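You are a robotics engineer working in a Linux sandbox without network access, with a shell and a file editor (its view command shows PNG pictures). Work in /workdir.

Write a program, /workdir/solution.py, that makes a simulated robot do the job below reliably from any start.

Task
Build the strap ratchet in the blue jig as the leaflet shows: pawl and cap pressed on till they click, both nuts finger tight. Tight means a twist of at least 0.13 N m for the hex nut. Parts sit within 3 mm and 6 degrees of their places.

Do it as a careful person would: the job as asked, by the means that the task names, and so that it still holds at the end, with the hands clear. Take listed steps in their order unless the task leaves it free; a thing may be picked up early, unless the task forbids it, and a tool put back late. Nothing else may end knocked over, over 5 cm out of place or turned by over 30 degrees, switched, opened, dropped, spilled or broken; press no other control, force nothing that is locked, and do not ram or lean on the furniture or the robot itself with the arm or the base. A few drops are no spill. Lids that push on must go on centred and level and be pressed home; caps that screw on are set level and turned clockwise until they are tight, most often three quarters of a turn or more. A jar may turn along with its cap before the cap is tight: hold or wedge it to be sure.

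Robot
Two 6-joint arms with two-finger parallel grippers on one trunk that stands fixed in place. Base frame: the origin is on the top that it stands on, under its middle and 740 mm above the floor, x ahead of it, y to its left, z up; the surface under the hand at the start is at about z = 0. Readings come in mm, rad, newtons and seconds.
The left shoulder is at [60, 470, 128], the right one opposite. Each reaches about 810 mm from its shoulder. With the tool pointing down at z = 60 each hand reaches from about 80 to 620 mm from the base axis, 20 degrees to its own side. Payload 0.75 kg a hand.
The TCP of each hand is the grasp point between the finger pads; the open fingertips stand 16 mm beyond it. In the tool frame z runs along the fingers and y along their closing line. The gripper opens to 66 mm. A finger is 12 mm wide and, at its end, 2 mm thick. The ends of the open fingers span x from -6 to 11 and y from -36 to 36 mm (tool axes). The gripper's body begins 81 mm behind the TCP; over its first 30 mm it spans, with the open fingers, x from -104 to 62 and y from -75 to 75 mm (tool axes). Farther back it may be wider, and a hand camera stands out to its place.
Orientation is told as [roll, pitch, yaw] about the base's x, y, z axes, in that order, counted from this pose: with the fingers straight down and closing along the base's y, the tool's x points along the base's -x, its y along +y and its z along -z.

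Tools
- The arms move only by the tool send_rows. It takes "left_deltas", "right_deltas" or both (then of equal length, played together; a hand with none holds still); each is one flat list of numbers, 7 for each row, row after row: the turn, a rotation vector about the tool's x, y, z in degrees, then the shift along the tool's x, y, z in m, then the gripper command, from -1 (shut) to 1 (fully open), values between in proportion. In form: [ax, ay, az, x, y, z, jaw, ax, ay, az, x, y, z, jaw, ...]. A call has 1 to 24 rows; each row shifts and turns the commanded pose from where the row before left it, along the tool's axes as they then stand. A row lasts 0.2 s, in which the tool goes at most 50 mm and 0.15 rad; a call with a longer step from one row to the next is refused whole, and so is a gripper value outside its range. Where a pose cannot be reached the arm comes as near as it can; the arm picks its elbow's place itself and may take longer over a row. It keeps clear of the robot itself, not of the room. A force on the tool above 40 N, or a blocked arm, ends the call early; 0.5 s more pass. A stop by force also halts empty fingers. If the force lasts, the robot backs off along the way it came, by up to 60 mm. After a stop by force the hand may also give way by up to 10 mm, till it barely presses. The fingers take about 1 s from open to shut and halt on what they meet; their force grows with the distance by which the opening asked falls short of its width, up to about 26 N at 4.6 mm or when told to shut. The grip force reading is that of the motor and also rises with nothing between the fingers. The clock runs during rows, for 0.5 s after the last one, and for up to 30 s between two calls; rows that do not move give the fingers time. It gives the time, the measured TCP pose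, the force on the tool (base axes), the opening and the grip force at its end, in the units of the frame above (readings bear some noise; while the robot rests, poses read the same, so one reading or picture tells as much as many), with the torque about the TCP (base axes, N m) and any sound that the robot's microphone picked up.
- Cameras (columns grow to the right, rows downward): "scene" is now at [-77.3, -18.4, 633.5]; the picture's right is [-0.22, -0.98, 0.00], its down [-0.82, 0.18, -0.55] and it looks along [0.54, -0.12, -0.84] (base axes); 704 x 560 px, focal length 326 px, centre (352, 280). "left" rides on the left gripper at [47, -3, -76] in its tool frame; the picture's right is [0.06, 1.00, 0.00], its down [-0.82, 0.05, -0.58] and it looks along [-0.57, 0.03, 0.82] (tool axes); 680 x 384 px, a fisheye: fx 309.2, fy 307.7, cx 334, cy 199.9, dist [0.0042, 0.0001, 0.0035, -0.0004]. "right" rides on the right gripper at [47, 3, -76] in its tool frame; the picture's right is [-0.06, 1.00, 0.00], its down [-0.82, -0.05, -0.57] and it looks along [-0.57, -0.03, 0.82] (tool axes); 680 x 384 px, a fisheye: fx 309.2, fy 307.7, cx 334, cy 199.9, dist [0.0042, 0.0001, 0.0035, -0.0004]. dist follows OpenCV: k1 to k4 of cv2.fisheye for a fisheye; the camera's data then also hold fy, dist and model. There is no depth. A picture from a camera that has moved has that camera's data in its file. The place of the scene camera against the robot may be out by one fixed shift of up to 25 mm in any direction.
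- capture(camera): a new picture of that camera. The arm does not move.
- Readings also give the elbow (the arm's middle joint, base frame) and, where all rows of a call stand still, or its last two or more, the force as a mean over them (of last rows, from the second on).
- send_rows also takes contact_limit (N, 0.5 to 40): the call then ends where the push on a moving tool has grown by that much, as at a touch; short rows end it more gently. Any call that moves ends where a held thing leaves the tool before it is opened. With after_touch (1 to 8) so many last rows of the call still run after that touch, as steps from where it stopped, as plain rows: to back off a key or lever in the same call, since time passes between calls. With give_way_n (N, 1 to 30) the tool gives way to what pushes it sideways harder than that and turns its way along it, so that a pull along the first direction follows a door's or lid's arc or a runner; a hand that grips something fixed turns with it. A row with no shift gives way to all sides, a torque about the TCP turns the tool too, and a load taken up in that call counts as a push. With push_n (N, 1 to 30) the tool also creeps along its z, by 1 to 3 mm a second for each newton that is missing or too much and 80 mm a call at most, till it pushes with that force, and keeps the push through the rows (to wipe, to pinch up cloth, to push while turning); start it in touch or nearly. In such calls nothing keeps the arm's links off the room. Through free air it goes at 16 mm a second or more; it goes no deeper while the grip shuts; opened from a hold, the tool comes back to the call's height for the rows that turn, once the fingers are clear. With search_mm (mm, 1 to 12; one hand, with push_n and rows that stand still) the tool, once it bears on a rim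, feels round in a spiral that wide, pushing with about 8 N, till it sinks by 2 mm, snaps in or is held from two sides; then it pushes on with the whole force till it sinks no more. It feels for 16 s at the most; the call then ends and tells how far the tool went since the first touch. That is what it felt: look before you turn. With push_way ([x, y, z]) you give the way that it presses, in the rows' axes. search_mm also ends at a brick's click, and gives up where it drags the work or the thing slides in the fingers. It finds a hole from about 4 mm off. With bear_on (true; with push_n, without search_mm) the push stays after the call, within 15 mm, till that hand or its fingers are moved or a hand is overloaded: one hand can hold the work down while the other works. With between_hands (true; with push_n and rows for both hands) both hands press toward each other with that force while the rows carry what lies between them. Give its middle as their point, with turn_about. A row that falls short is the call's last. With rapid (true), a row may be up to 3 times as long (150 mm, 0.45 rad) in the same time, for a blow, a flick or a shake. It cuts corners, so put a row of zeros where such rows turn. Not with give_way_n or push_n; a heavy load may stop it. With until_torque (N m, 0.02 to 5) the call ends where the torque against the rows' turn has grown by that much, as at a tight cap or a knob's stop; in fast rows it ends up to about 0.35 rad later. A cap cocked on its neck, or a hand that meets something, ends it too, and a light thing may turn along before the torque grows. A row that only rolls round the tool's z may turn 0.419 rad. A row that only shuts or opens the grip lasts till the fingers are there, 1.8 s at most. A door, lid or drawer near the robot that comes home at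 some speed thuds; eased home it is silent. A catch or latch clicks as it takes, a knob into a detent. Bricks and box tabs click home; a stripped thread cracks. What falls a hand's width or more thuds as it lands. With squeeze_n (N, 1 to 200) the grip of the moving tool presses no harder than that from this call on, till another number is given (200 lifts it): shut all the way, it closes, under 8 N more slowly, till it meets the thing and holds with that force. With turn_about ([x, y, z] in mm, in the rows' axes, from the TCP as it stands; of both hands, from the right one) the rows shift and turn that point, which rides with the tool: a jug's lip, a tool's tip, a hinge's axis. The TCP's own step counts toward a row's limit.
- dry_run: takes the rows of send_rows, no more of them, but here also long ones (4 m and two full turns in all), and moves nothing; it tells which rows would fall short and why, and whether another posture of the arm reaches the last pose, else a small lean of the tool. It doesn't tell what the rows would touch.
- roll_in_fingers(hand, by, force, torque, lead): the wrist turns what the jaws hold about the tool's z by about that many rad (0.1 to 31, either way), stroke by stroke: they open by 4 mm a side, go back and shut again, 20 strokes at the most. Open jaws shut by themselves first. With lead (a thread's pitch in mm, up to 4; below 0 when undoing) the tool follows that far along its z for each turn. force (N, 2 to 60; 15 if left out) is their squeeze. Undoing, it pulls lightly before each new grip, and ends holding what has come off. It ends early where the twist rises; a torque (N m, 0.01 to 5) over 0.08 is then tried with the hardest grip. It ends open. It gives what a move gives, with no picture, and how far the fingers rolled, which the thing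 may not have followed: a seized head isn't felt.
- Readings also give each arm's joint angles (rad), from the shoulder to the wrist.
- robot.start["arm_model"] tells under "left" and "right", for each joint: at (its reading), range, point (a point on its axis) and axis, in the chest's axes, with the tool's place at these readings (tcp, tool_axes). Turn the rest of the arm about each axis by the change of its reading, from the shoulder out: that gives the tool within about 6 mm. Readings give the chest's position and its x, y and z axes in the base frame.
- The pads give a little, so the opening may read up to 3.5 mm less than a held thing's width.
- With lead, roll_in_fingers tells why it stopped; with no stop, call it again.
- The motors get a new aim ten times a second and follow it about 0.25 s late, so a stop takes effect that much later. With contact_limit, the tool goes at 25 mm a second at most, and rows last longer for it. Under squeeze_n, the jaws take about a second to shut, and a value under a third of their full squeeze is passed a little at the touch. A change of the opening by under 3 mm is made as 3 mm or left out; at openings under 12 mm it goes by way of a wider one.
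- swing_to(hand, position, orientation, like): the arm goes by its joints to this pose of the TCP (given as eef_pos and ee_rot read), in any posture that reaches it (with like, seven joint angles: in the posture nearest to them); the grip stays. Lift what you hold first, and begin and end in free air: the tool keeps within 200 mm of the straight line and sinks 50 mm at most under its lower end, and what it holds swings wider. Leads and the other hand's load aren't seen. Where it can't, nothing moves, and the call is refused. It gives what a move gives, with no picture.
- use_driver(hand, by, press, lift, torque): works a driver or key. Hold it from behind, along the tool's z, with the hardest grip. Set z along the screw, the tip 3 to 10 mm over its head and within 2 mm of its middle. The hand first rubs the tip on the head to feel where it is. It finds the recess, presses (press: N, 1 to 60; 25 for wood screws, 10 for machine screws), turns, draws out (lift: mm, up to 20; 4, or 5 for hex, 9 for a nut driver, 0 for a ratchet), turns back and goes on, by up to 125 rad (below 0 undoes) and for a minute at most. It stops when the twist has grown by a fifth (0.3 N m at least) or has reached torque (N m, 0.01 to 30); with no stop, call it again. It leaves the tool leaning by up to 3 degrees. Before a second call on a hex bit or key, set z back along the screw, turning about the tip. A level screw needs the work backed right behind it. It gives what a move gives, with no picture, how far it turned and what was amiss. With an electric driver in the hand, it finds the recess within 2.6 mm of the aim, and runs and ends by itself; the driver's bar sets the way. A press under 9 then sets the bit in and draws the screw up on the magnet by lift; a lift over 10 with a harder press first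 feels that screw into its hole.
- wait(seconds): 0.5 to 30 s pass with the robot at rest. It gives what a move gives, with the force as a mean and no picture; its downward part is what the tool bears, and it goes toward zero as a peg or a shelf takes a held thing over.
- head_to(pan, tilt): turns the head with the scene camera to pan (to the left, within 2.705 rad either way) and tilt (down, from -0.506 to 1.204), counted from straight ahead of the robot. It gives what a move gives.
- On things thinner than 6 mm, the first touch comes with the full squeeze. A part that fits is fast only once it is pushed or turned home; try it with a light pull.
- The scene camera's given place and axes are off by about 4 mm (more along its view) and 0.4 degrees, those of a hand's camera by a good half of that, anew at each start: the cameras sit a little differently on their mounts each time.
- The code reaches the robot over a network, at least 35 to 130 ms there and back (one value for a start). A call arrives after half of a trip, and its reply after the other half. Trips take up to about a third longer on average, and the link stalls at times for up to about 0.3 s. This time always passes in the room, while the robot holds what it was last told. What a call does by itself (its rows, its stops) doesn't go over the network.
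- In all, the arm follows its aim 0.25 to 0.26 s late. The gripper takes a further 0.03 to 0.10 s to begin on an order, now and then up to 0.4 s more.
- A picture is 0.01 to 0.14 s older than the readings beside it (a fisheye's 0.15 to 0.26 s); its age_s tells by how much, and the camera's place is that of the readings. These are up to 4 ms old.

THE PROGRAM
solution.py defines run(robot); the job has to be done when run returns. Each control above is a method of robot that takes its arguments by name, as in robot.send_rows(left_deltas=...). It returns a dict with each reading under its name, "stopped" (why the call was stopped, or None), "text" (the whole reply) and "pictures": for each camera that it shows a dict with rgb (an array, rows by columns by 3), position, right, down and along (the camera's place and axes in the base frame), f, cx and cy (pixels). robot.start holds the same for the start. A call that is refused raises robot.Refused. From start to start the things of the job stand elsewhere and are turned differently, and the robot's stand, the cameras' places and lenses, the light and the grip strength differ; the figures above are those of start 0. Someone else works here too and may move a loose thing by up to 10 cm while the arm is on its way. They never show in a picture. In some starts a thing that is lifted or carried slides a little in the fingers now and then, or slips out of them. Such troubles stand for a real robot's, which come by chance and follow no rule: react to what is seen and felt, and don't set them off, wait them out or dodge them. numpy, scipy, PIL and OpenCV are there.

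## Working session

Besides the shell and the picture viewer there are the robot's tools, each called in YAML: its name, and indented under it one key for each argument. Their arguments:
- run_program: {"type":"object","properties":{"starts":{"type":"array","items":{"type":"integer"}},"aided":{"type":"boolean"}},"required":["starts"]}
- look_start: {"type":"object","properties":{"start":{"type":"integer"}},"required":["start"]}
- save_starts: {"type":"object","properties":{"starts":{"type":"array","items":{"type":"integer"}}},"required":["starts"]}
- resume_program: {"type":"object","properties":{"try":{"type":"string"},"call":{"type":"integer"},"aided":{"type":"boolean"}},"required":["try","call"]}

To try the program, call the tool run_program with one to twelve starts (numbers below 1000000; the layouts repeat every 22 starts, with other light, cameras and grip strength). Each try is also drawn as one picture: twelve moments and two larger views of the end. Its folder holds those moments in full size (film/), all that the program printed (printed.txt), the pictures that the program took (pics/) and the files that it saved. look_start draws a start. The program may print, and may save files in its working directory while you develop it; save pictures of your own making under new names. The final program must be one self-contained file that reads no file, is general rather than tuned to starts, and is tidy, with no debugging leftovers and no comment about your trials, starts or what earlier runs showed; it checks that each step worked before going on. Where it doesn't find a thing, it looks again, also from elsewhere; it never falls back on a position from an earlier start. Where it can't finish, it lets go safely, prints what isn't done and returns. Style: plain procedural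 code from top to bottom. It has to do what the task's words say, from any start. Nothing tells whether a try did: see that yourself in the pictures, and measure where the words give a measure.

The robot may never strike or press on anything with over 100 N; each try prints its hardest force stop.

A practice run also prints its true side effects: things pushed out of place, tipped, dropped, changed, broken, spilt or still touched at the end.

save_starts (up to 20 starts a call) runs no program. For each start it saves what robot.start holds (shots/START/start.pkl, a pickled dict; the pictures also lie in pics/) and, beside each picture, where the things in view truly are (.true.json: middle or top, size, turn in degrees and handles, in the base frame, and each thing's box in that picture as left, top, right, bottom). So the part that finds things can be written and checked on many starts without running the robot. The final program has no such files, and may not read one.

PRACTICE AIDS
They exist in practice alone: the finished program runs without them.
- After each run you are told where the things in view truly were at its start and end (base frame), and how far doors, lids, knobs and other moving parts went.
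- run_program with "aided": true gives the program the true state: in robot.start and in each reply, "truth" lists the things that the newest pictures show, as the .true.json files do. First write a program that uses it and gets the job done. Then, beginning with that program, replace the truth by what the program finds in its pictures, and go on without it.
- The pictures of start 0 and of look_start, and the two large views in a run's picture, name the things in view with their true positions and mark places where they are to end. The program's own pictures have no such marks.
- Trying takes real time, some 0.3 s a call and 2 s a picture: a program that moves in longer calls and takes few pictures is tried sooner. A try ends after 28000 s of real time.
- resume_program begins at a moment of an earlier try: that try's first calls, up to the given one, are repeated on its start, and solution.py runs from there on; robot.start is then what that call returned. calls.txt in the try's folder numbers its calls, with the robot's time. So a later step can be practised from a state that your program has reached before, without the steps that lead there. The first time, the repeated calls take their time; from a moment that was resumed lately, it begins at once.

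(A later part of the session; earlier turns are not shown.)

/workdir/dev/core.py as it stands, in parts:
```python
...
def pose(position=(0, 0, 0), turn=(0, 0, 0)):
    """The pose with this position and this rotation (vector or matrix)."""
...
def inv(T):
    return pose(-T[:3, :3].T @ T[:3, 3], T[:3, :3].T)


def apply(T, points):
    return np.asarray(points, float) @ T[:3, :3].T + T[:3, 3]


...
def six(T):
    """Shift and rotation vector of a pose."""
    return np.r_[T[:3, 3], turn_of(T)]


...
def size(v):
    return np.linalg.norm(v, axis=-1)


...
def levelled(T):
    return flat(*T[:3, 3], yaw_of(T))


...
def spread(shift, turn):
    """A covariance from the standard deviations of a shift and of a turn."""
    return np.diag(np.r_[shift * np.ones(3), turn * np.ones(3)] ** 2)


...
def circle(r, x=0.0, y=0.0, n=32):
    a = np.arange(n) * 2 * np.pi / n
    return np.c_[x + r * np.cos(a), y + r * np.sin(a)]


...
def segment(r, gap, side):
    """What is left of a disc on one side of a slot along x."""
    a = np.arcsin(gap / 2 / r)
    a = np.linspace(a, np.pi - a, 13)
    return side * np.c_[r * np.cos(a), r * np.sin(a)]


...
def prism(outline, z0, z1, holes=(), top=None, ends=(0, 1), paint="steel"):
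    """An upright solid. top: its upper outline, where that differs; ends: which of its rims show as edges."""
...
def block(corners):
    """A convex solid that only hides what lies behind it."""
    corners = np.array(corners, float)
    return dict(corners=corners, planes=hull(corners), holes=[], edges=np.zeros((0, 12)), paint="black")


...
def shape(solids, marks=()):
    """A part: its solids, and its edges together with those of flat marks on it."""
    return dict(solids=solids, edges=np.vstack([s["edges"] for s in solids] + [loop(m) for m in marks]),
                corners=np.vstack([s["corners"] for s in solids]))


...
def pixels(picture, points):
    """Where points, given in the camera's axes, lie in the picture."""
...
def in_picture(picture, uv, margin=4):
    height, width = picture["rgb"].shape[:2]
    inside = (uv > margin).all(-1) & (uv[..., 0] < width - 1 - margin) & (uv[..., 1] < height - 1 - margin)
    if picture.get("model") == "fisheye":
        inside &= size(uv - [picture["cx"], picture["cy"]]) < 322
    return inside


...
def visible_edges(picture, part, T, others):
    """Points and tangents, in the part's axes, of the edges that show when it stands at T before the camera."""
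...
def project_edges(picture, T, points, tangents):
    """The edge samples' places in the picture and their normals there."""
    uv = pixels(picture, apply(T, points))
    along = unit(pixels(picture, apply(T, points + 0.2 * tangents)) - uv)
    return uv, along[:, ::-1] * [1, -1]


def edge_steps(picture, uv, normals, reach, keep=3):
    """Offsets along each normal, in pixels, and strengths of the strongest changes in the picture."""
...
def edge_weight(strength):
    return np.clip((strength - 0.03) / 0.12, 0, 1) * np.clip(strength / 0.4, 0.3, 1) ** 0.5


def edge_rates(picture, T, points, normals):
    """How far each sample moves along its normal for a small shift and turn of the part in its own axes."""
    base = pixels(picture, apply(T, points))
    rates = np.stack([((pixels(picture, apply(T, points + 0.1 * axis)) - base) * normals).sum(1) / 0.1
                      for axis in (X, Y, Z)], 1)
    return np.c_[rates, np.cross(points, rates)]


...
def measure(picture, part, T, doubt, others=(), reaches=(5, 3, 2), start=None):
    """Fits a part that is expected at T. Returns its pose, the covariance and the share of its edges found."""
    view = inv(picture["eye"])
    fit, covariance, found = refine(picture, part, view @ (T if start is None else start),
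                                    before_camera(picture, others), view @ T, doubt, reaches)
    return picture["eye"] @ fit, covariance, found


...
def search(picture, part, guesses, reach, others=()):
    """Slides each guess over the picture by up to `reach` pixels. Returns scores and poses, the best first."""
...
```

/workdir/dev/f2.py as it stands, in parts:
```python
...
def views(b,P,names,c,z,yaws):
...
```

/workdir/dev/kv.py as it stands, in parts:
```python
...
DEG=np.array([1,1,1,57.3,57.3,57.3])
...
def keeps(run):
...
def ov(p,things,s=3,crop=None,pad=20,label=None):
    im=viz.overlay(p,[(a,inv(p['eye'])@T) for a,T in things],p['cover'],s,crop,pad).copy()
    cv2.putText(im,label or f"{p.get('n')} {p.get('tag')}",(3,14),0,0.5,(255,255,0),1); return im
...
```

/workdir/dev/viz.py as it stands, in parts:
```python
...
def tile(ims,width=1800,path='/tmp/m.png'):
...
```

```bash
cd /workdir && cat trials/lib.py trials/t1.py trials/t3.py trials/t4.py dev/kv.py dev/viz.py dev/fitshape.py dev/params.py
```

```text
def truth_pose(name, k=0):
    full = {"spool": "slotted spool", "wheel": "toothed wheel", "grip": "handle grip", "sleeve": "spacer sleeve", "cap": "spool cap", "pawl": "locking pawl", "nut": "hex nut"}.get(name, name)
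    t = [t for t in cell.truth if t["name"] == full][k]
    yaw = np.radians(t["yaw"]) + np.pi * ("frame" in name)
    c = SHAPES[name]["corners"]; mid = (c.min(0) + c.max(0)) / 2
    return flat(*t["centre"], yaw) @ pose(-mid)


def grasp_at(point, yaw, lean=0.0, depth=9.0, x=3.0):
    return pose(point, yaw * Z) @ pose(turn=-lean * Y) @ pose(turn=DOWN) @ pose((-x, 0, -depth))


def err(arm, T, p=np.zeros(3)):
    return np.r_[apply(tool(arm), p) - apply(T, p), turn_of(tool(arm) @ inv(T)) * 57.3]


def pick(arm, name, T, G, width, yaws=(0,)):
    part = SHAPES[name]
    arm.jaw = OPEN
    travel(arm, moved(T @ G, 65 * Z), 200)
    pic = look(arm)
    c = search(pic, part, [T @ pose(turn=a * Z) for a in yaws], 34)
    fits = [measure(pic, part, T, spread([10, 10, 2.5], [0.006, 0.006, 0.3]), start=levelled(U), reaches=(7, 5, 3, 2)) for _, U in c[:3]]
    F, _, found = max(fits, key=lambda f: f[2])
    say("seen", name, "found %.2f" % found, "vs truth", six(inv(T) @ F) * DEG); keep("seen " + name, pic, T=F)
    T = levelled(F)
    arm.jaw = min(width + 16, OPEN)
    move(arm, moved(T @ G, 30 * Z), 15); settle(arm, moved(T @ G, 30 * Z), within=1.5, height=4, tries=2)
    shift(arm, apply(T @ G, 0 * Z) - tool(arm)[:3, 3] + 2 * Z, 10); settle(arm, T @ G, within=1.0, height=1.5)
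    say("at grasp", err(arm, T @ G), arm.force)
    set_jaw(arm, 0); set_jaw(arm, 0)
    arm.grasp = inv(tool(arm)) @ T; arm.held = name
    say("closed", arm.opening, cell.reply[arm.hand + "_gripper_force"], err(arm, T @ G))
    shift(arm, 45 * Z, 10)
    in_hand(arm, look(arm))


def in_hand(arm, pic, doubt=spread(1.5, 0.03), others=()):
    T = tool(arm) @ arm.grasp
    F, cov, found = measure(pic, SHAPES[arm.held], T, doubt, others, reaches=(9, 6, 4, 2))
    say("in hand", arm.held, "found %.2f" % found, "change", six(inv(T) @ F) * DEG, "sd", np.sqrt(np.diag(cov)) * DEG, "w", arm.opening); keep("hand " + arm.held, pic, T=F)
    arm.grasp = inv(tool(arm)) @ F


def see_jig(arm, pic):
    others = [(SHAPES[n], cell.jig @ T) for n, T in cell.built] + ([(SHAPES[arm.held], tool(arm) @ arm.grasp)] if arm.held else [])
    F, cov, found = measure(pic, JIG, cell.jig, spread(1.5, 0.004), others, reaches=(7, 4, 2))
    say("jig found %.2f" % found, six(inv(cell.jig) @ F) * DEG, "sd", np.sqrt(np.diag(cov)) * DEG); keep("jig", pic, T=F)
    return F


def hover(arm, place, up, point=np.zeros(3), go=True):
    """place: part pose in the jig frame"""
    T = cell.jig @ moved(place, up * Z)
    if go: travel(arm, moved(T @ inv(arm.grasp), 12 * Z), max(200, 135 + (T @ inv(arm.grasp))[2, 3] - T[2, 3]))
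    for k in range(2):
        pic = look(arm); in_hand(arm, pic, spread(0.7, 0.01)); J = see_jig(arm, pic)
        T = levelled(J) @ moved(place, up * Z); goal_ = T @ inv(arm.grasp); p = apply(arm.grasp, point)
        shift(arm, apply(goal_, p) - apply(tool(arm), p), 10); ok = settle(arm, goal_, p, 0.5)
        say("hover", ok, err(arm, goal_, p))
    return levelled(J)


def status(arm, J, place, tag):
    say(tag, "part-place", six(inv(J @ place) @ tool(arm) @ arm.grasp) * DEG, "pull", goal(arm)[:3, 3] - tool(arm)[:3, 3], "F", arm.force, "w", arm.opening)


def let_go(arm, extra=12):
    set_jaw(arm, arm.opening + extra); arm.held = None
    shift(arm, (200 - goal(arm)[2, 3]) * Z, 15)


NAMES = [("spool", 0), ("sleeve", 0), ("grip", 0), ("pawl", 0), ("cap", 0), ("nut", 0), ("nut", 1), ("wheel", 0), ("wheel", 1), ("lower handle arm", 0), ("lower frame plate", 0), ("upper frame plate", 0), ("upper handle arm", 0)]


def truth_things():
    import json
    cell.truth = json.load(open("/workdir/shots/17/pics/000_scene.true.json"))["things"]
    t = [t for t in cell.truth if t["name"] == "leaflet"][0]
    return [(SHAPES[n], truth_pose(n, k)) for n, k in NAMES] + [(JIG, cell.jig), (LEAFLET, flat(*t["centre"][:2], 0, np.radians(t["yaw"])))]


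def rough_jig(p):
    xs, ys = np.arange(100, 520, 2.), np.arange(-400, 400, 2.)
    P = np.stack(np.meshgrid(xs, ys, [12.], indexing="ij"), -1)[:, :, 0]
    im = sample(p["rgb"], pixels(p, apply(inv(camera_pose(p)), P))).astype(float)
    m = ((im[..., 2] > 1.3 * im[..., 0]) & (im[..., 2] > im[..., 1] * 1.1) & (im[..., 1] > im[..., 0] * 1.1)).astype("uint8")
    n, l, st, ce = cv2.connectedComponentsWithStats(m); k = 1 + np.argmax(st[1:, 4])
    c = cv2.minAreaRect(P[l == k][:, :2].astype("f"))[0]
    return flat(c[0], c[1] + 7, 0, -np.pi / 2)


def trial():
    set_up(robot.start)
    for arm in arms.values(): park(arm)
    p = robot.capture(camera="scene")["pictures"]["scene"]
    cell.truth = robot.truth
    cell.jig = cell.jig_guess = rough_jig(p); cell.sightings = []
    for arm in arms.values():
        t = _time.process_time()
        calibrate(arm)
        say(arm.hand, len(cell.sightings), "offsets", arm.offsets * 57.3, "mount", six(inv(arm.told_mount) @ arm.mount) * DEG, "vs tips", six(inv(arm.tip_mount) @ arm.mount) * DEG, "jig", six(cell.jig) * DEG, "cpu", _time.process_time() - t)
        park(arm)
    for hand, q, seen, w in cell.sightings:
        print(hand, six(inv(forward(arms[hand], q + arms[hand].offsets) @ arms[hand].mount @ seen) @ cell.jig) * DEG)
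    r = robot.dry_run(**rows_for(arms["right"], arms["right"].aim, [pose((100, -400, 30), DOWN), pose((900, -400, 30), DOWN), pose((300, -400, 130), DOWN)])); print(r)
    checkpoint("cal")


def trial():
    restore("/workdir/runs/009_start17/ck_cal.pkl"); cell.built = []
    arm = arms["left"]
    arm = arms["right"]
    T = truth_pose("spool")
    G = grasp_at((0, 0, 98 - 16), np.pi, 0.15)
    say(joints(arm, T @ G), reachable(arm, T @ G))
    pick(arm, "spool", T, G, 21)
    place = flat(0, 0, 14, 0)
    say(joints(arm, cell.jig @ place @ inv(arm.grasp)))
    J = hover(arm, place, 14)
    for k in range(6):
        shift(arm, -3 * Z, 3); status(arm, J, place, "down")
    pic = look(arm); in_hand(arm, pic)
    let_go(arm); cell.built.append(("spool", place))
    for yaw in (0, 0.8, 1.6):
        travel(arm, viewpoint(arm, apply(cell.jig, 80 * Z), yaw, 190, 0.3, slant=0.3)); pic = look(arm); keep("view", pic, T=see_jig(arm, pic))
    park(arm)
    checkpoint("spool")


def trial():
    restore("/workdir/runs/009_start17/ck_cal.pkl"); cell.built = []
    things = truth_things(); rng = np.random.default_rng(0)
    jobs = [("right", n, k, None) for n, k in NAMES[:9] if (n, k) not in (("nut", 0), ("wheel", 1))] + [("right", "jig", 0, p) for p in ((0, 0, 18), (115, 0, 25), (-100, 0, 30))]
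    jobs += [("left", n, 0, p) for n, ps in (("lower handle arm", ((20, 0, 0), (115, 0, 80))), ("lower frame plate", ((15, 0, 20), (100, 0, 65))), ("upper frame plate", ((50, 0, 5),)), ("upper handle arm", ((57, 0, 0),))) for p in ps]
    last = "right"
    for hand, n, k, p in jobs:
        arm = arms[hand]
        if hand != last: park(arms[last]); last = hand
        T = cell.jig if n == "jig" else truth_pose(n, k)
        c = (JIG if n == "jig" else SHAPES[n])["corners"]
        P = apply(T, (c.min(0) + c.max(0)) / 2 if p is None else p); V = []
        for _ in range(1500):
            U = viewpoint(arm, P, rng.uniform(-np.pi, np.pi), rng.uniform(115, 190), rng.uniform(-0.5, 0.9), rng.uniform(-0.3, 0.3), rng.uniform(0.15, 0.55))
            if not reachable(arm, U) or size(U[:2, 3] - arm.shoulder[:2]) < 200 or size(U[:2, 3]) < 220 or U[2, 3] < 50: continue
            pts = apply(U, gripper_points(66))
            if pts[:, 2].min() < 45 or min(clearance(pts + h * Z, things) for h in (0, 40, 80, 140)) < 18: continue
            V.append(U)
            if len(V) > 120: break
        D = np.array([(U @ arm.mount)[:3, 3] - P for U in V]); order = np.argsort(size(D))[:70]; V = [V[i] for i in order]; D = unit(D[order]); chosen = [int(D[:, 2].argmax())]
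        while len(chosen) < (7 if n == "spool" else 5): chosen.append(int((D @ D[chosen].T).max(1).argmin()))
        for i in sorted(chosen, key=lambda i: joints(arm, V[i])[5]):
            try: travel(arm, V[i], 190)
            except Trouble: continue
            keep(n, look(arm), T=T, p=p)
        say(n, len(V))
    park(arm)
import sys,pickle,glob
sys.path.insert(0,'/workdir/dev')
import core
from core import *
import viz
np.set_printoptions(precision=2,suppress=True,linewidth=200)
DEG=np.array([1,1,1,57.3,57.3,57.3])
def rundir(n): return sorted(glob.glob(f'/workdir/runs/{n}*'))[-1]
def keeps(run):
    L=pickle.load(open(rundir(run)+'/log.pkl','rb')); out=[]
    for l in L:
        if l[0]=='keep':
            p=prepare(l[2]); p['tag']=l[1]
            a=[a for a in p['arms'].values() if size((tool(a)@a.mount)[:3,3]-p['eye'][:3,3])<1]
            p['arm']=a[0] if a else None
            p['cover']=fingers(inv(a[0].mount),a[0].opening) if a else []
            out.append(p)
    return out
def ov(p,things,s=3,crop=None,pad=20,label=None):
    im=viz.overlay(p,[(a,inv(p['eye'])@T) for a,T in things],p['cover'],s,crop,pad).copy()
    cv2.putText(im,label or f"{p.get('n')} {p.get('tag')}",(3,14),0,0.5,(255,255,0),1); return im
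def raw(p,crop=(0,0,680,384),s=2): return ov(p,[],s,crop)
from a_geom import *
from PIL import Image
def overlay(pic,things,others=(),s=3,crop=None,pad=20):
    im=(255*(pic['rgb']/255.)**0.7).astype('uint8'); im=cv2.resize(im,None,fx=s,fy=s,interpolation=cv2.INTER_CUBIC); U=[]
    for i,(part,T) in enumerate(things):
        p,t=visible_edges(pic,part,T,[x for j,x in enumerate(things) if j!=i]+list(others))
        if not len(p): continue
        uv=pixels(pic,apply(T,p)); U.append(uv)
        for u in (uv+0.5)*s-0.5: cv2.circle(im,tuple(int(round(x*8)) for x in u),8,[(0,255,0),(255,0,255),(0,255,255),(255,255,0),(255,60,60)][i%5],-1,cv2.LINE_AA,3)
    if crop is None and U:
        U=np.vstack(U); a=(U.min(0)-pad).clip(0).astype(int); b=(U.max(0)+pad).astype(int); crop=(a[0],a[1],b[0],b[1])
    return im[crop[1]*s:crop[3]*s,crop[0]*s:crop[2]*s] if crop else im
def tile(ims,width=1800,path='/tmp/m.png'):
    x=y=h=0;P=[]
    for im in ims:
        if x+im.shape[1]>width and x: x=0;y+=h;h=0
        P.append((x,y));x+=im.shape[1]+4;h=max(h,im.shape[0]+4)
    W=Image.new('RGB',(max(p[0]+im.shape[1] for p,im in zip(P,ims)),y+h))
    for p,im in zip(P,ims): W.paste(Image.fromarray(im),p)
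    W.save(path)
from params import *
import cam,viz
def tool(r,h): return pose(r[h+'_eef_pos'],Rotation.from_euler('xyz',r[h+'_ee_rot']).as_matrix()@np.diag([-1.,1,-1]))
def fingers(l):
    h=l['c']; C=inv(inv(tool(l['r'],h))@camera_pose(l['pic'])); w=l['r'][h+'_width']; out=[]
    for s in(1,-1):
        m=np.array([1,s,1]); o=np.array([0,w/2,0])
        a=np.array([(7,-1,20),(-6,-1,20),(7,4,20),(-6,4,20),(-40,6,-55),(-40,32,-55),(16.5,5,-40),(16.5,33,-40)])
        b=np.array([(x,y,z) for x,z in((-30,-45),(20,-36),(28,-44),(28,-55),(15,-75),(-40,-75)) for y in(6,30)])
        out.append((shape([block((a+o)*m),block((b+o)*m)]),C))
    return out
def vis_idx(pic,part,T,others):
    p,t=visible_edges(pic,part,T,others); E=part['edges']
    D={tuple(e[:6].round(6)):i for i,e in enumerate(E)}
    return np.array([D[tuple(np.r_[a,b].round(6))] for a,b in zip(p,t)],int)
WIDE=np.diag([20**2]*3+[0.15**2]*3)
def coarse(pic,part,T,others,rng=30,turns=(-0.06,-0.03,0,0.03,0.06),scales=(0.94,0.97,1,1.03,1.06)):
    g=cv2.GaussianBlur(pic['tones'],(0,0),1.3); gx=cv2.Sobel(g,cv2.CV_32F,1,0)/8; gy=cv2.Sobel(g,cv2.CV_32F,0,1)/8
    p,t=visible_edges(pic,part,T,others); k=max(1,len(p)//150); p,t=p[::k],t[::k]; c=p.mean(0); best=(-1,)
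    sh=np.stack(np.meshgrid(np.arange(-rng,rng+1,2.),np.arange(-rng,rng+1,2.)),-1).reshape(-1,1,2)
    G=np.dstack([(gx*gx).sum(2),(gx*gy).sum(2),(gy*gy).sum(2)])
    for a in turns:
        for s in scales:
            U=T@pose(c)@pose(turn=(0,0,a))@pose(-c); U=moved(U,apply(U,c)*(s-1))
            uv,n=project_edges(pic,U,p,t); v=sample(G,uv+sh); e=np.sqrt(np.maximum(v[...,0]*n[:,0]**2+2*v[...,1]*n[:,0]*n[:,1]+v[...,2]*n[:,1]**2,0))
            sc=(e/(e+0.03)).mean(1); i=sc.argmax()
            if sc[i]>best[0]: best=(sc[i],U,sh[i,0],uv)
    _,U,d,uv=best
    from scipy.optimize import least_squares
    v=least_squares(lambda v:np.r_[(pixels(pic,apply(pose(v[:3],v[3:])@U,p))-uv-d).ravel(),v[:3]*0.1,v[3:]*10],np.zeros(6)).x
    return pose(v[:3],v[3:])@U
def fit(build,p,views,fixed=(),iters=(4,3,2,2,1.5,1.5),sig=1.5):
    keys=[k for k in p if k not in fixed]; p0=dict(p); p=dict(p)
    for reach in iters:
        part=build(p); D=[]
        for k in keys:
            for e in(1e-3,-1e-3):
                E=build({**p,k:p[k]+e})['edges']
                if E.shape==part['edges'].shape and np.abs(E-part['edges'])[:,:3].max()<0.05: break
            D.append((E[:,:3]-part['edges'][:,:3])/e)
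        D=np.array(D); H=np.eye(len(keys))/sig**2; g=np.array([(p0[k]-p[k])/sig**2 for k in keys])
        for v in views:
            pic=v['pic']; v['T'],_,v['found']=refine(pic,part,v['T'],v['others'],v['T'],WIDE,(reach,))
            i=vis_idx(pic,part,v['T'],v['others']); P,t=part['edges'][i,:3],part['edges'][i,3:6]
            uv,n=project_edges(pic,v['T'],P,t); pl,st=edge_steps(pic,uv,n,reach); J=edge_rates(pic,v['T'],P,n)
            o=edge_weight(st)*np.exp(-0.5*(pl/(0.5*reach))**2); o=o*o/(o.sum(1,keepdims=True)+.05); w=o.sum(1); m=(o*pl).sum(1)/(w+1e-9)
            K=np.einsum('kij,ij->ik',D[:,i],J[:,:3]); A=J.T@(w[:,None]*J)+np.linalg.inv(WIDE); Bm=J.T@(w[:,None]*K)
            H+=K.T@(w[:,None]*K)-Bm.T@np.linalg.solve(A,Bm); g+=K.T@(w*m)-Bm.T@np.linalg.solve(A,J.T@(w*m))
        d=np.linalg.solve(H,g)
        for k,x in zip(keys,d): p[k]+=x
    sd=np.sqrt(np.diag(np.linalg.inv(H)))
    print(' '.join(f'{k}={p[k]:.2f}({s:.2f})' for k,s in zip(keys,sd))); print('found',[round(float(v['found']),2) for v in views])
    return p
def mkviews(part,L,W,**k):
    out=[]
    for l in L:
        pic=prepare(l['pic']); o=fingers(l); T=inv(camera_pose(pic))@W
        T=coarse(pic,part,T,o,**k); T,_,f=refine(pic,part,T,o,T,WIDE,(6,4,3)); out.append(dict(pic=pic,others=o,T=T,name=l['name'],l=l))
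    return out
A=cam.load('005_start0');B=cam.load('006_start0')
from a_geom import *
def rectmark(x0,x1,y0,y1,z): return level(box(x0,x1,y0,y1),z)
def jig(p):
    z=p['z']; h=p['h']
    S=[prism(box(p['x0'],p['x1'],-p['w'],p['w']),0,z,paint='blue'),
       prism(circle(p['ro']),z,h,holes=[circle(p['ri'])],paint='blue'),
       prism(box(p['fa'],p['fb'],-p['fw'],p['fw']),z,p['fh'],paint='blue'),
       prism(box(p['ha'],p['hb'],-p['hw'],p['hw']),z,p['hh'],paint='blue')]
    for s in(-1,1):
        S+=rod(p['pr'],p['fh'],p['fh']+p['ph'],p['fx'],s*p['fy'],chamfer=p['pc'])+rod(p['pr'],p['hh'],p['hh']+p['ph'],p['hx'],s*p['hy'],chamfer=p['pc'])
        for x in(p['sx0'],p['sx1']): S+=[prism(circle(p['sr'],x,s*p['sy']),z,z+p['sh'],ends=(1,))]
    return shape(S,[rectmark(p['l0'],p['l1'],p['ly0'],p['ly1'],z+p['lz']),rectmark(p['l2'],p['l3'],p['ly0'],p['ly1'],z+p['lz'])])
JIG=dict(z=12,h=22,x0=-132,x1=140,w=38,ro=21.5,ri=15.5,fa=-116,fb=-84,fw=25,fh=30,ha=98,hb=130,hw=25,hh=22,pr=3,ph=8,pc=1.5,fx=-100,fy=20,hx=115,hy=19,sx0=-124,sx1=132,sy=30,sr=5,sh=1,l0=-78,l1=-28,l2=32,l3=82,ly0=-37,ly1=-25,lz=0.3)
def lha(p):
    return shape([prism(link(20,p['r1'],130-p['r1']),0,4,holes=[circle(p['rh'])]),prism(box(p['b0'],p['b1'],-p['bw'],p['bw']),4,p['bh'])]+rod(p['rs'],4,93,p['L'],0,p['c']))
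LHA=dict(r1=15,rh=12,b0=28,b1=62,bw=9,bh=8,rs=6,L=115,c=1.5)
def uha(p): return shape([prism(link(p['r0'],p['r1'],150-p['r0']-p['r1']),0,4,holes=[circle(p['rh']),circle(p['rs'],p['L'])])])
UHA=dict(r0=20,r1=15,rh=12,rs=7,L=115)
def lfp(p): return shape([prism(link(21,p['r1'],115-p['r1']),0,4,holes=[circle(p['rh'])]),prism(box(p['b0'],p['b1'],-p['bw'],p['bw']),4,p['bh'])]+rod(p['rs'],4,76,p['L'],0,p['c']))
LFP=dict(r1=15,rh=12,b0=18,b1=22,bw=17,bh=58,rs=6,L=100,c=1.5)
def ufp(p): return shape([prism(link(p['r0'],p['r1'],136-p['r0']-p['r1']),0,4,holes=[circle(p['rh']),circle(p['rs'],p['L'])])]+rod(p['pr'],4,14,p['px'],p['py'],p['c']))
UFP=dict(r0=21,r1=15,rh=12,rs=7,L=100,pr=2.7,px=55,py=-3,c=1)
def wheel(p):
    a=np.arange(14)*2*np.pi/14+p['ph']/24
    o=np.stack([np.c_[p['rt']*np.cos(a),p['rt']*np.sin(a)],np.c_[p['rr']*np.cos(a+p['da']/24),p['rr']*np.sin(a+p['da']/24)]],1).reshape(-1,2)
    return shape([prism(o,0,4,holes=[segment(p['rh'],p['bar'],s) for s in(1,-1)])])
WHEEL=dict(rt=24.5,rr=21.5,ph=0,da=0.5,rh=11.7,bar=3)
def spool(p):
    S=[prism(circle(p['rf']),0,p['hf'])]
    for s in(1,-1):
        S+=[prism(segment(p['r'],p['gap'],s),p['hf'],98-p['c']),prism(segment(p['r'],p['gap'],s),98-p['c'],98,top=segment(p['rt'],p['gt'],s),ends=(1,))]
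    return shape(S)
SPOOL=dict(rf=15,hf=3,r=11,gap=6,c=2,rt=9.7,gt=8)
def nut(p): return shape([prism(circle(p['r'],n=6),0,12,holes=[circle(p['rh'])])])
NUT=dict(r=10.97,rh=6.5)
def jig(p):
    z=p['z']; h=z+p['h']; fh=z+p['fh']; hh=z+p['hh']
    S=[prism(box(p['x0'],p['x1'],-p['w'],p['w']),0,z,paint='blue'),
       prism(circle(p['ro']),z,z+p['fl'],ends=(0,),paint='blue'),prism(circle(p['ro']),z+p['fl'],h,holes=[circle(p['ri'])],ends=(1,),paint='blue'),
       prism(box(p['fa'],p['fb'],-p['fw'],p['fw']),z,fh,paint='blue'),
       prism(box(p['ha'],p['hb'],-p['fw'],p['fw']),z,hh,paint='blue')]
    for s in(-1,1):
        S+=rod(p['pr'],fh,fh+p['ph'],p['fx'],s*p['fy'],chamfer=p['pc'])+rod(p['pr'],hh,hh+p['ph'],p['hx'],s*p['fy'],chamfer=p['pc'])
        for x in(p['sx0'],p['sx1']): S+=[prism(circle(p['sr'],x,s*p['sy']),z,z+p['sh'],ends=(1,))]
    return shape(S,[level(circle(p['ri']),z+p['fl']),rectmark(p['l0'],p['l1'],p['ly0'],p['ly1'],z+p['lz']),rectmark(p['l2'],p['l3'],p['ly0'],p['ly1'],z+p['lz'])])
JIG=dict(z=11,h=14,fl=4,x0=-134,x1=149,w=40,ro=21,ri=15.5,fa=-116,fb=-84,fw=25,fh=22,ha=99,hb=131,hh=14,pr=3,ph=7.5,pc=2,fx=-100,fy=19.2,hx=115,sx0=-125,sx1=140,sy=31,sr=4.6,sh=1.5,l0=-77,l1=-27,l2=35,l3=85,ly0=-38,ly1=-26,lz=0.6)
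def pawl(p):
    o=np.array([[3,p['ya']],[p['xa'],p['yc']],[p['xb'],p['yd']],[3,p['yb']]])
    return shape([prism(circle(p['r']),0,13,holes=[circle(p['rh'])]),prism(o,0,p['t'])])
PAWL=dict(r=8.5,rh=3,t=4,ya=-5,yb=5,xa=29,yc=-2,xb=33,yd=2)
def tube(p): return shape([prism(circle(p['r']),0,p['h'],holes=[circle(p['rh'])])])
def cap(p): return shape([prism(circle(p['r']),0,p['h']),prism(circle(p['r']),p['h'],13,top=circle(p['rt']),ends=())])
def spool(p):
    S=[prism(circle(p['rf']),0,p['hf'])]
    for s in(1,-1):
        S+=[prism(segment(p['r'],p['gap'],s),p['hf'],98-p['c'],ends=(0,)),prism(segment(p['r'],p['gap'],s),98-p['c'],98,top=segment(p['rt'],p['gt'],s),ends=(1,))]
    return shape(S)
SPOOL=dict(rf=15,hf=4,r=10.4,gap=5,c=3,rt=9.3,gt=7)
PAWL=dict(r=8.5,rh=3,t=4,ya=-5.9,yb=5.9,xa=32.5,yc=-2.5,xb=29,yd=2.5)
```

View /workdir/start0/pics/000_scene.png

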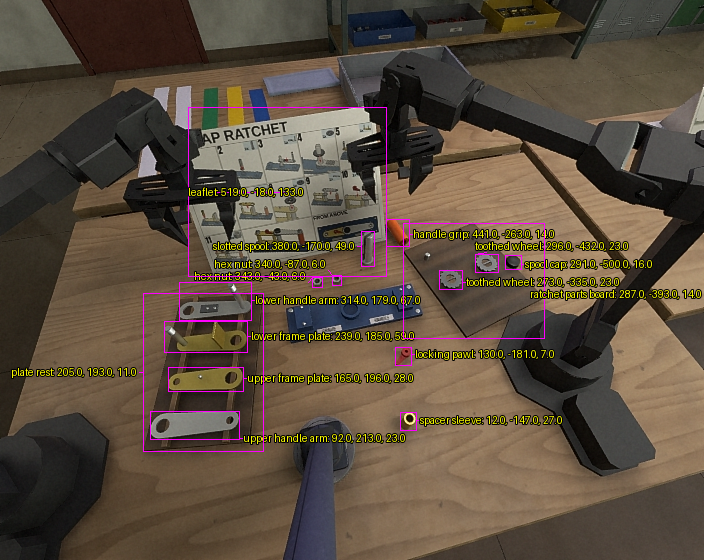

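```bash
cd /workdir && ls shots/17 shots/17/pics && cat shots/17/pics/*scene*.true.json | head -c 5000; nproc; free -g
```

```text
shots/17:
pics
start.pkl

shots/17/pics:
000_left.json
000_left.png
000_left.true.json
000_right.json
000_right.png
000_right.true.json
000_scene.json
000_scene.png
000_scene.true.json
{"time_s": 0.0, "things": [{"name": "slotted spool", "centre": [438.0, -43.0, 49.0], "size": [30.0, 30.0, 98.0], "yaw": -127.0, "tilt": 0, "foot_top_z": [0.0, 98.0], "box": [371, 187, 383, 218]}, {"name": "lower handle arm", "centre": [404.0, 322.0, 67.0], "size": [150.0, 40.0, 93.0], "yaw": -81.0, "tilt": 0, "foot_top_z": [21.0, 114.0], "box": [219, 187, 274, 222]}, {"name": "toothed wheel", "centre": [350.0, -240.0, 23.0], "size": [49.0, 49.0, 4.0], "yaw": -90.0, "tilt": 0, "foot_top_z": [21.0, 25.0], "box": [440, 228, 458, 244]}, {"name": "lower frame plate", "centre": [331.0, 306.0, 59.0], "size": [136.0, 42.0, 76.0], "yaw": -81.0, "tilt": 0, "foot_top_z": [21.0, 97.0], "box": [213, 216, 273, 243]}, {"name": "spacer sleeve", "centre": [260.0, 35.0, 27.0], "size": [19.0, 19.0, 54.0], "yaw": 105.0, "tilt": 0, "foot_top_z": [0.0, 54.0], "box": [342, 252, 350, 269]}, {"name": "handle grip", "centre": [177.0, -396.0, 35.0], "size": [28.0, 28.0, 70.0], "yaw": -3.0, "tilt": 0, "foot_top_z": [0.0, 70.0], "box": [512, 283, 540, 305]}, {"name": "upper frame plate", "centre": [257.0, 295.0, 28.0], "size": [136.0, 42.0, 14.0], "yaw": -81.0, "tilt": 0, "foot_top_z": [21.0, 35.0], "box": [219, 250, 273, 267]}, {"name": "toothed wheel", "centre": [350.0, -340.0, 23.0], "size": [49.0, 49.0, 4.0], "yaw": -90.0, "tilt": 0, "foot_top_z": [21.0, 25.0], "box": [477, 230, 496, 245]}, {"name": "upper handle arm", "centre": [182.0, 289.0, 23.0], "size": [150.0, 40.0, 4.0], "yaw":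 -81.0, "tilt": 0, "foot_top_z": [21.0, 25.0], "box": [210, 277, 273, 296]}, {"name": "locking pawl", "centre": [563.0, -358.0, 7.0], "size": [40.0, 22.0, 13.0], "yaw": 120.0, "tilt": 0, "foot_top_z": [0.0, 13.0], "box": [469, 180, 484, 187]}, {"name": "spool cap", "centre": [176.0, -323.0, 7.0], "size": [31.0, 31.0, 13.0], "yaw": -126.0, "tilt": 0, "foot_top_z": [0.0, 13.0], "box": [482, 292, 496, 305]}, {"name": "hex nut", "centre": [265.0, -264.0, 15.0], "size": [19.0, 22.0, 12.0], "yaw": -56.0, "tilt": 0, "foot_top_z": [9.0, 21.0], "box": [457, 261, 466, 269]}, {"name": "hex nut", "centre": [451.0, 8.0, 6.0], "size": [19.0, 22.0, 12.0], "yaw": 116.0, "tilt": 0, "foot_top_z": [0.0, 12.0], "box": [355, 205, 362, 213]}, {"name": "plate rest", "centre": [296.0, 304.0, 11.0], "size": [180.0, 300.0, 21.0], "yaw": -81.0, "tilt": 0, "foot_top_z": [0.0, 21.0], "box": [206, 203, 282, 306]}, {"name": "ratchet parts board", "centre": [350.0, -300.0, 14.0], "size": [210.0, 250.0, 27.0], "yaw": -90.0, "tilt": 0, "foot_top_z": [0.0, 27.0], "box": [426, 204, 518, 283]}, {"name": "leaflet", "centre": [630.0, -64.0, 133.0], "size": [420.0, 193.0, 265.0], "yaw": -90.0, "tilt": 0, "foot_top_z": [0.0, 265.0], "box": [308, 63, 462, 192]}]}2
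               total        used        free      shared  buff/cache   available
Mem:               3           0           3           0           0           3
Swap:              0           0           0
```

```bash
cd /workdir/dev && cat > s1.py <<'EOF'
from kv import *
K=keeps('013')
import collections
print(collections.Counter((k['tag'],str(k['p'])) for k in K))
def crop_at(p,P,r=22,s=None,px=300):
    C=apply(inv(p['eye']),P); uv=pixels(p,C); h=int(r*309/size(C))
    a=(uv-h).astype(int); im=(255*(p['rgb']/255.)**0.7).astype('uint8')
    M=np.array([[px/2/h,0,-a[0]*px/2/h],[0,px/2/h,-a[1]*px/2/h]])
    return cv2.warpAffine(im,M,(px,px),flags=cv2.INTER_CUBIC)
if __name__=='__main__':
    ims=[]
    for tag,P in (('lower handle arm',(115,0,82)),('lower frame plate',(100,0,66)),('upper frame plate',(55,-4,8)),('lower frame plate',(20,0,45)),('lower handle arm',(44,0,5))):
        c=[p for p in K if p['tag']==tag]
        c.sort(key=lambda p:size(apply(p['T'],P)-p['eye'][:3,3])+1000*(not in_picture(p,pixels(p,apply(inv(p['eye'])@p['T'],P)),30)))
        ims+=[crop_at(p,apply(p['T'],P),22 if P[0]>50 else 36) for p in c[:5]]
    viz.tile(ims,1540)
EOF
python3 s1.py
```

```text
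Counter({('spool', 'None'): 7, ('sleeve', 'None'): 5, ('grip', 'None'): 5, ('pawl', 'None'): 5, ('cap', 'None'): 5, ('nut', 'None'): 5, ('jig', '(0, 0, 18)'): 5, ('jig', '(115, 0, 25)'): 5, ('jig', '(-100, 0, 30)'): 5, ('lower handle arm', '(20, 0, 0)'): 5, ('lower handle arm', '(115, 0, 80)'): 5, ('lower frame plate', '(100, 0, 65)'): 5, ('upper frame plate', '(50, 0, 5)'): 5, ('upper handle arm', '(57, 0, 0)'): 5, ('wheel', 'None'): 4, ('lower frame plate', '(15, 0, 20)'): 4})
```

View /tmp/m.png

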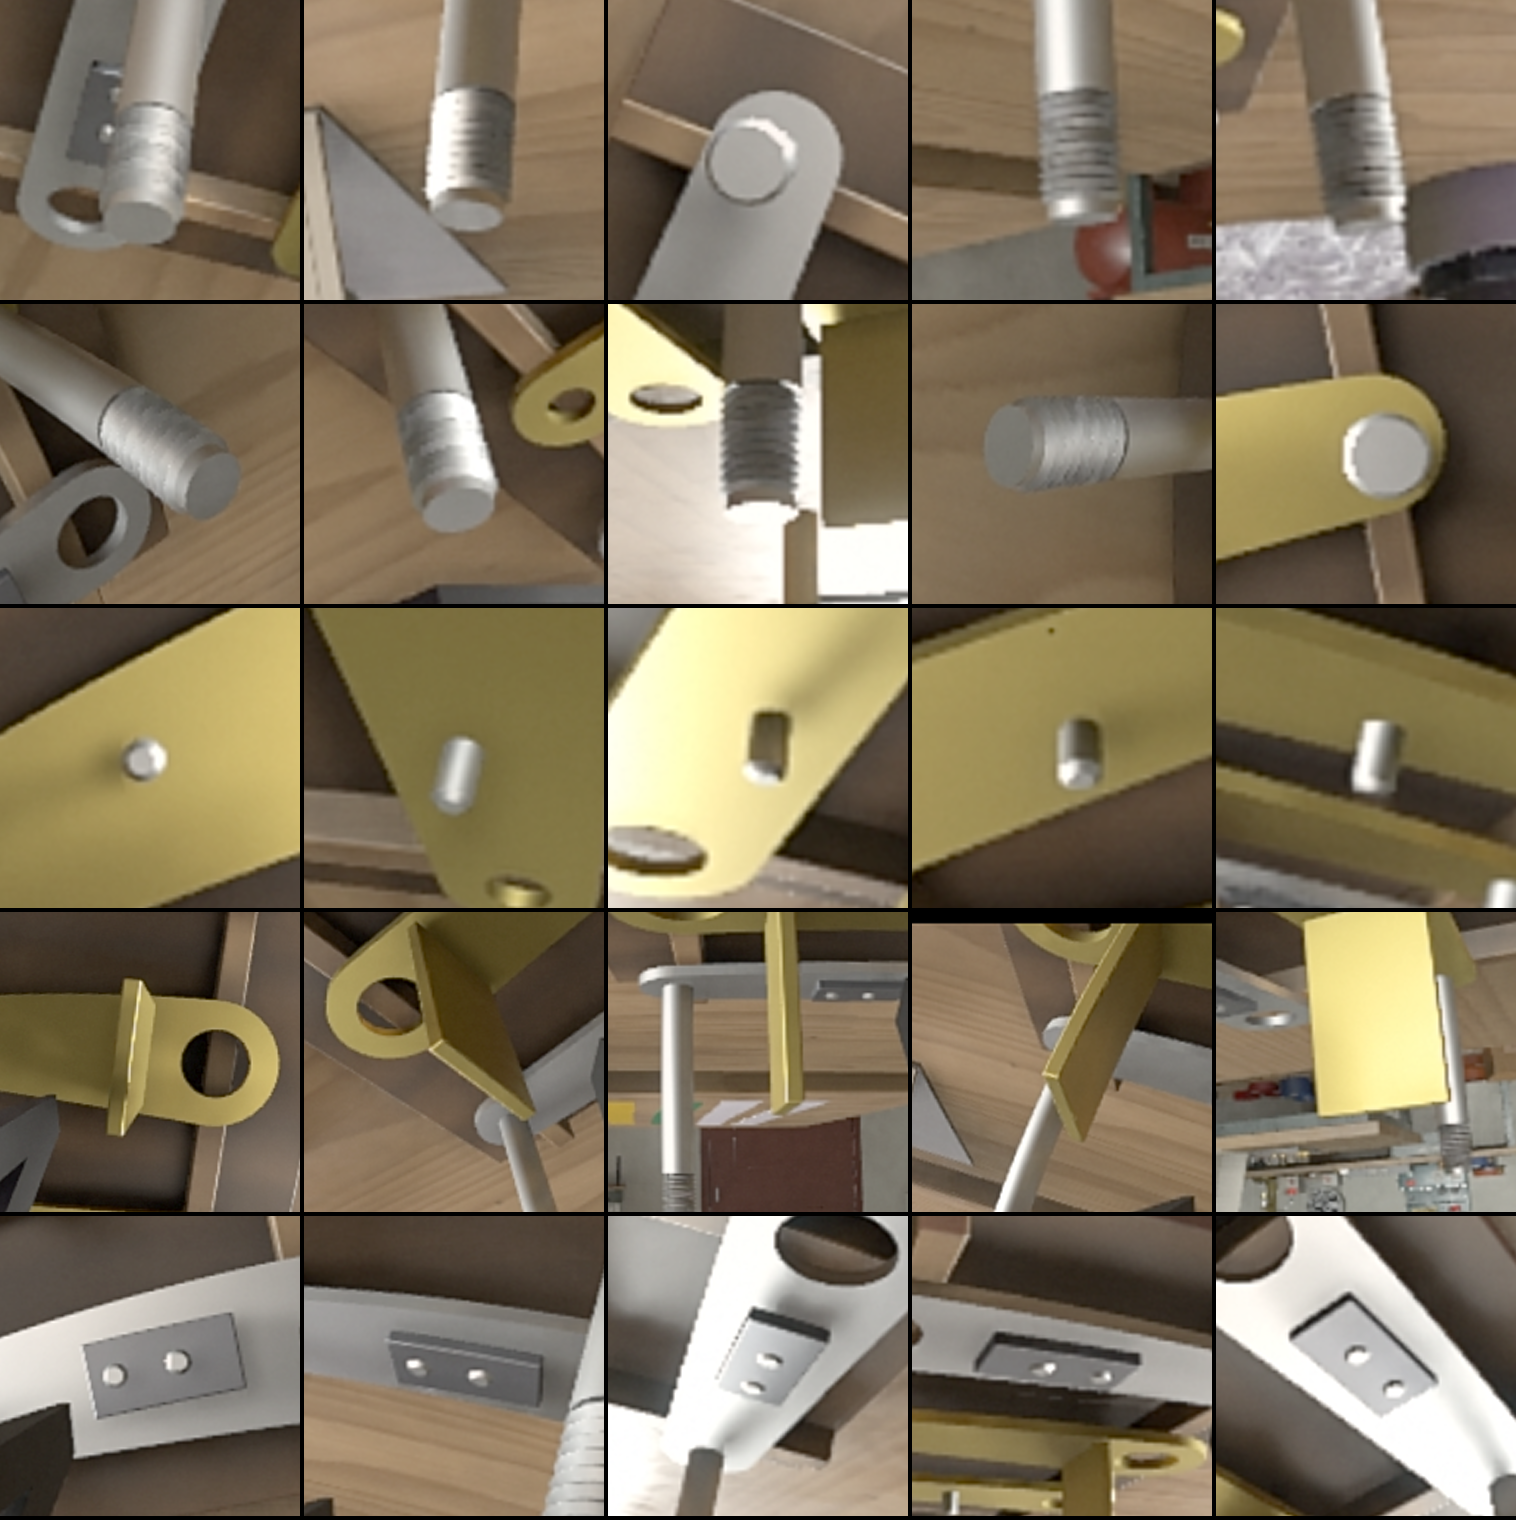

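```bash
cd /workdir/dev && cat > bundle.py <<'EOF'
from kv import *
def vis_idx(pic,part,T,others):
    p,t=visible_edges(pic,part,T,others); E=part['edges']
    D={tuple(e[:6].round(6)):i for i,e in enumerate(E)}
    return np.array([D[tuple(np.r_[a,b].round(6))] for a,b in zip(p,t)],int)
def adj(T):
    R=T[:3,:3];t=T[:3,3];S=np.array([[0,-t[2],t[1]],[t[2],0,-t[0]],[-t[1],t[0],0]])
    return np.block([[R,S@R],[np.zeros((3,3)),R]])
def bundle(build,p,views,W,fixed=(),iters=(6,5,4,3,3,2,2,1.5,1.5),sig=1.5,init=True,cam=(0.7,0.003),others=()):
    keys=[k for k in p if k not in fixed]; p0=dict(p); p=dict(p); W0=W.copy()
    for v in views: v['E']=v['eye'].copy()
    if init:
        part=build(p); Ts=[]
        for v in views:
            c=search(v,part,[W],14)
            if c: Ts.append(six(inv(W)@measure(v,part,W,spread([3,3,1.5],[0.003,0.003,0.03]),start=levelled(c[0][1]),reaches=(6,4,2))[0]))
        m=np.median(Ts,0); W=levelled(W@pose(m[:3],m[3:]))
    for reach in iters:
        part=build(p); D=[]
        for k in keys:
            for e in(1e-3,-1e-3):
                E=build({**p,k:p[k]+e})['edges']
                if E.shape==part['edges'].shape and np.abs(E-part['edges'])[:,:3].max()<0.05: break
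            D.append((E[:,:3]-part['edges'][:,:3])/e)
        D=np.array(D).reshape(len(keys),len(part['edges']),3); nk=len(keys); N=nk+6+6*len(views)
        H=np.zeros((N,N)); g=np.zeros(N)
        H[:nk,:nk]=np.eye(nk)/sig**2; g[:nk]=[(p0[k]-p[k])/sig**2 for k in keys]
        F=np.linalg.inv(spread([5,5,2],[1e-4,1e-4,0.1])); H[nk:nk+6,nk:nk+6]=F; g[nk:nk+6]=-F@six(inv(W0)@W)
        for j,v in enumerate(views):
            T=inv(v['E'])@W; oth=v['cover']+[(a,inv(v['E'])@b) for a,b in others]
            i=vis_idx(v,part,T,oth); s=slice(nk+6+6*j,nk+12+6*j)
            F=np.linalg.inv(spread(*cam)); H[s,s]+=F; g[s]-=F@six(inv(v['eye'])@v['E'])
            if len(i)<5: v['found']=0; continue
            P,t=part['edges'][i,:3],part['edges'][i,3:6]
            uv,n=project_edges(v,T,P,t); pl,st=edge_steps(v,uv,n,reach); J=edge_rates(v,T,P,n)
            o=edge_weight(st)*np.exp(-0.5*(pl/(0.5*reach))**2); o=o*o/(o.sum(1,keepdims=True)+.05); w=o.sum(1); m=(o*pl).sum(1)/(w+1e-9)
            A=np.zeros((len(i),N)); A[:,:nk]=np.einsum('kij,ij->ik',D[:,i],J[:,:3]); A[:,nk:nk+6]=J; A[:,s]=-J@adj(inv(T))
            H+=A.T@(w[:,None]*A); g+=A.T@(w*m); v['found']=((np.abs(pl)<1)&(st>0.06)).any(1).mean()
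        d=np.linalg.solve(H,g)
        for k,x in zip(keys,d): p[k]+=x*1.3
        W=W@pose(d[nk:nk+3],d[nk+3:nk+6])
        for j,v in enumerate(views): x=d[nk+6+6*j:nk+12+6*j]; v['E']=v['E']@pose(x[:3],x[3:])
    sd=np.sqrt(np.diag(np.linalg.inv(H)))
    print(' '.join(f'{k}={p[k]:.2f}({s:.2f})' for k,s in zip(keys,sd))); print('found',[round(float(v['found']),2) for v in views],'W-truth',six(inv(W0)@W)*DEG)
    print('cam corr',np.abs([six(inv(v['eye'])@v['E'])*DEG for v in views]).max(0))
    return p,W
def show(build,p,views,W,s=4,n=8):
    return [ov(dict(v,eye=v['E']),[(build(p),W)],s,pad=8) for v in views[:n]]
EOF
cat > s2.py <<'EOF'
from bundle import *
K=keeps('013')
def V(tag): return [k for k in K if k['tag']==tag]
def spool(p):
    S=[prism(circle(p['rf']),0,p['hf'])]
    for s in(1,-1):
        S+=[prism(segment(p['r'],p['gap'],s),p['hf'],98-p['c'],ends=(0,)),prism(segment(p['r'],p['gap'],s),98-p['c'],98,top=segment(p['rt'],p['gt'],s),ends=(1,))]
    return shape(S)
v=V('spool'); p,W=bundle(spool,dict(rf=15,hf=3.5,r=10.6,gap=4.5,c=4.5,rt=9.3,gt=7),v,v[0]['T'])
viz.tile(show(spool,p,v,W,4),1900)
EOF
python3 s2.py
```

```text
rf=14.94(0.10) hf=0.38(0.19) r=11.09(0.03) gap=4.96(0.07) c=3.30(0.27) rt=9.55(0.08) gt=8.28(0.12)
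found [0.7, 0.69, 0.8, 0.77, 0.8, 0.81, 0.81] W-truth [-2.73 -0.87 -0.19  0.    0.    0.12]
cam corr [1.56 0.93 1.22 0.37 0.13 0.18]
```

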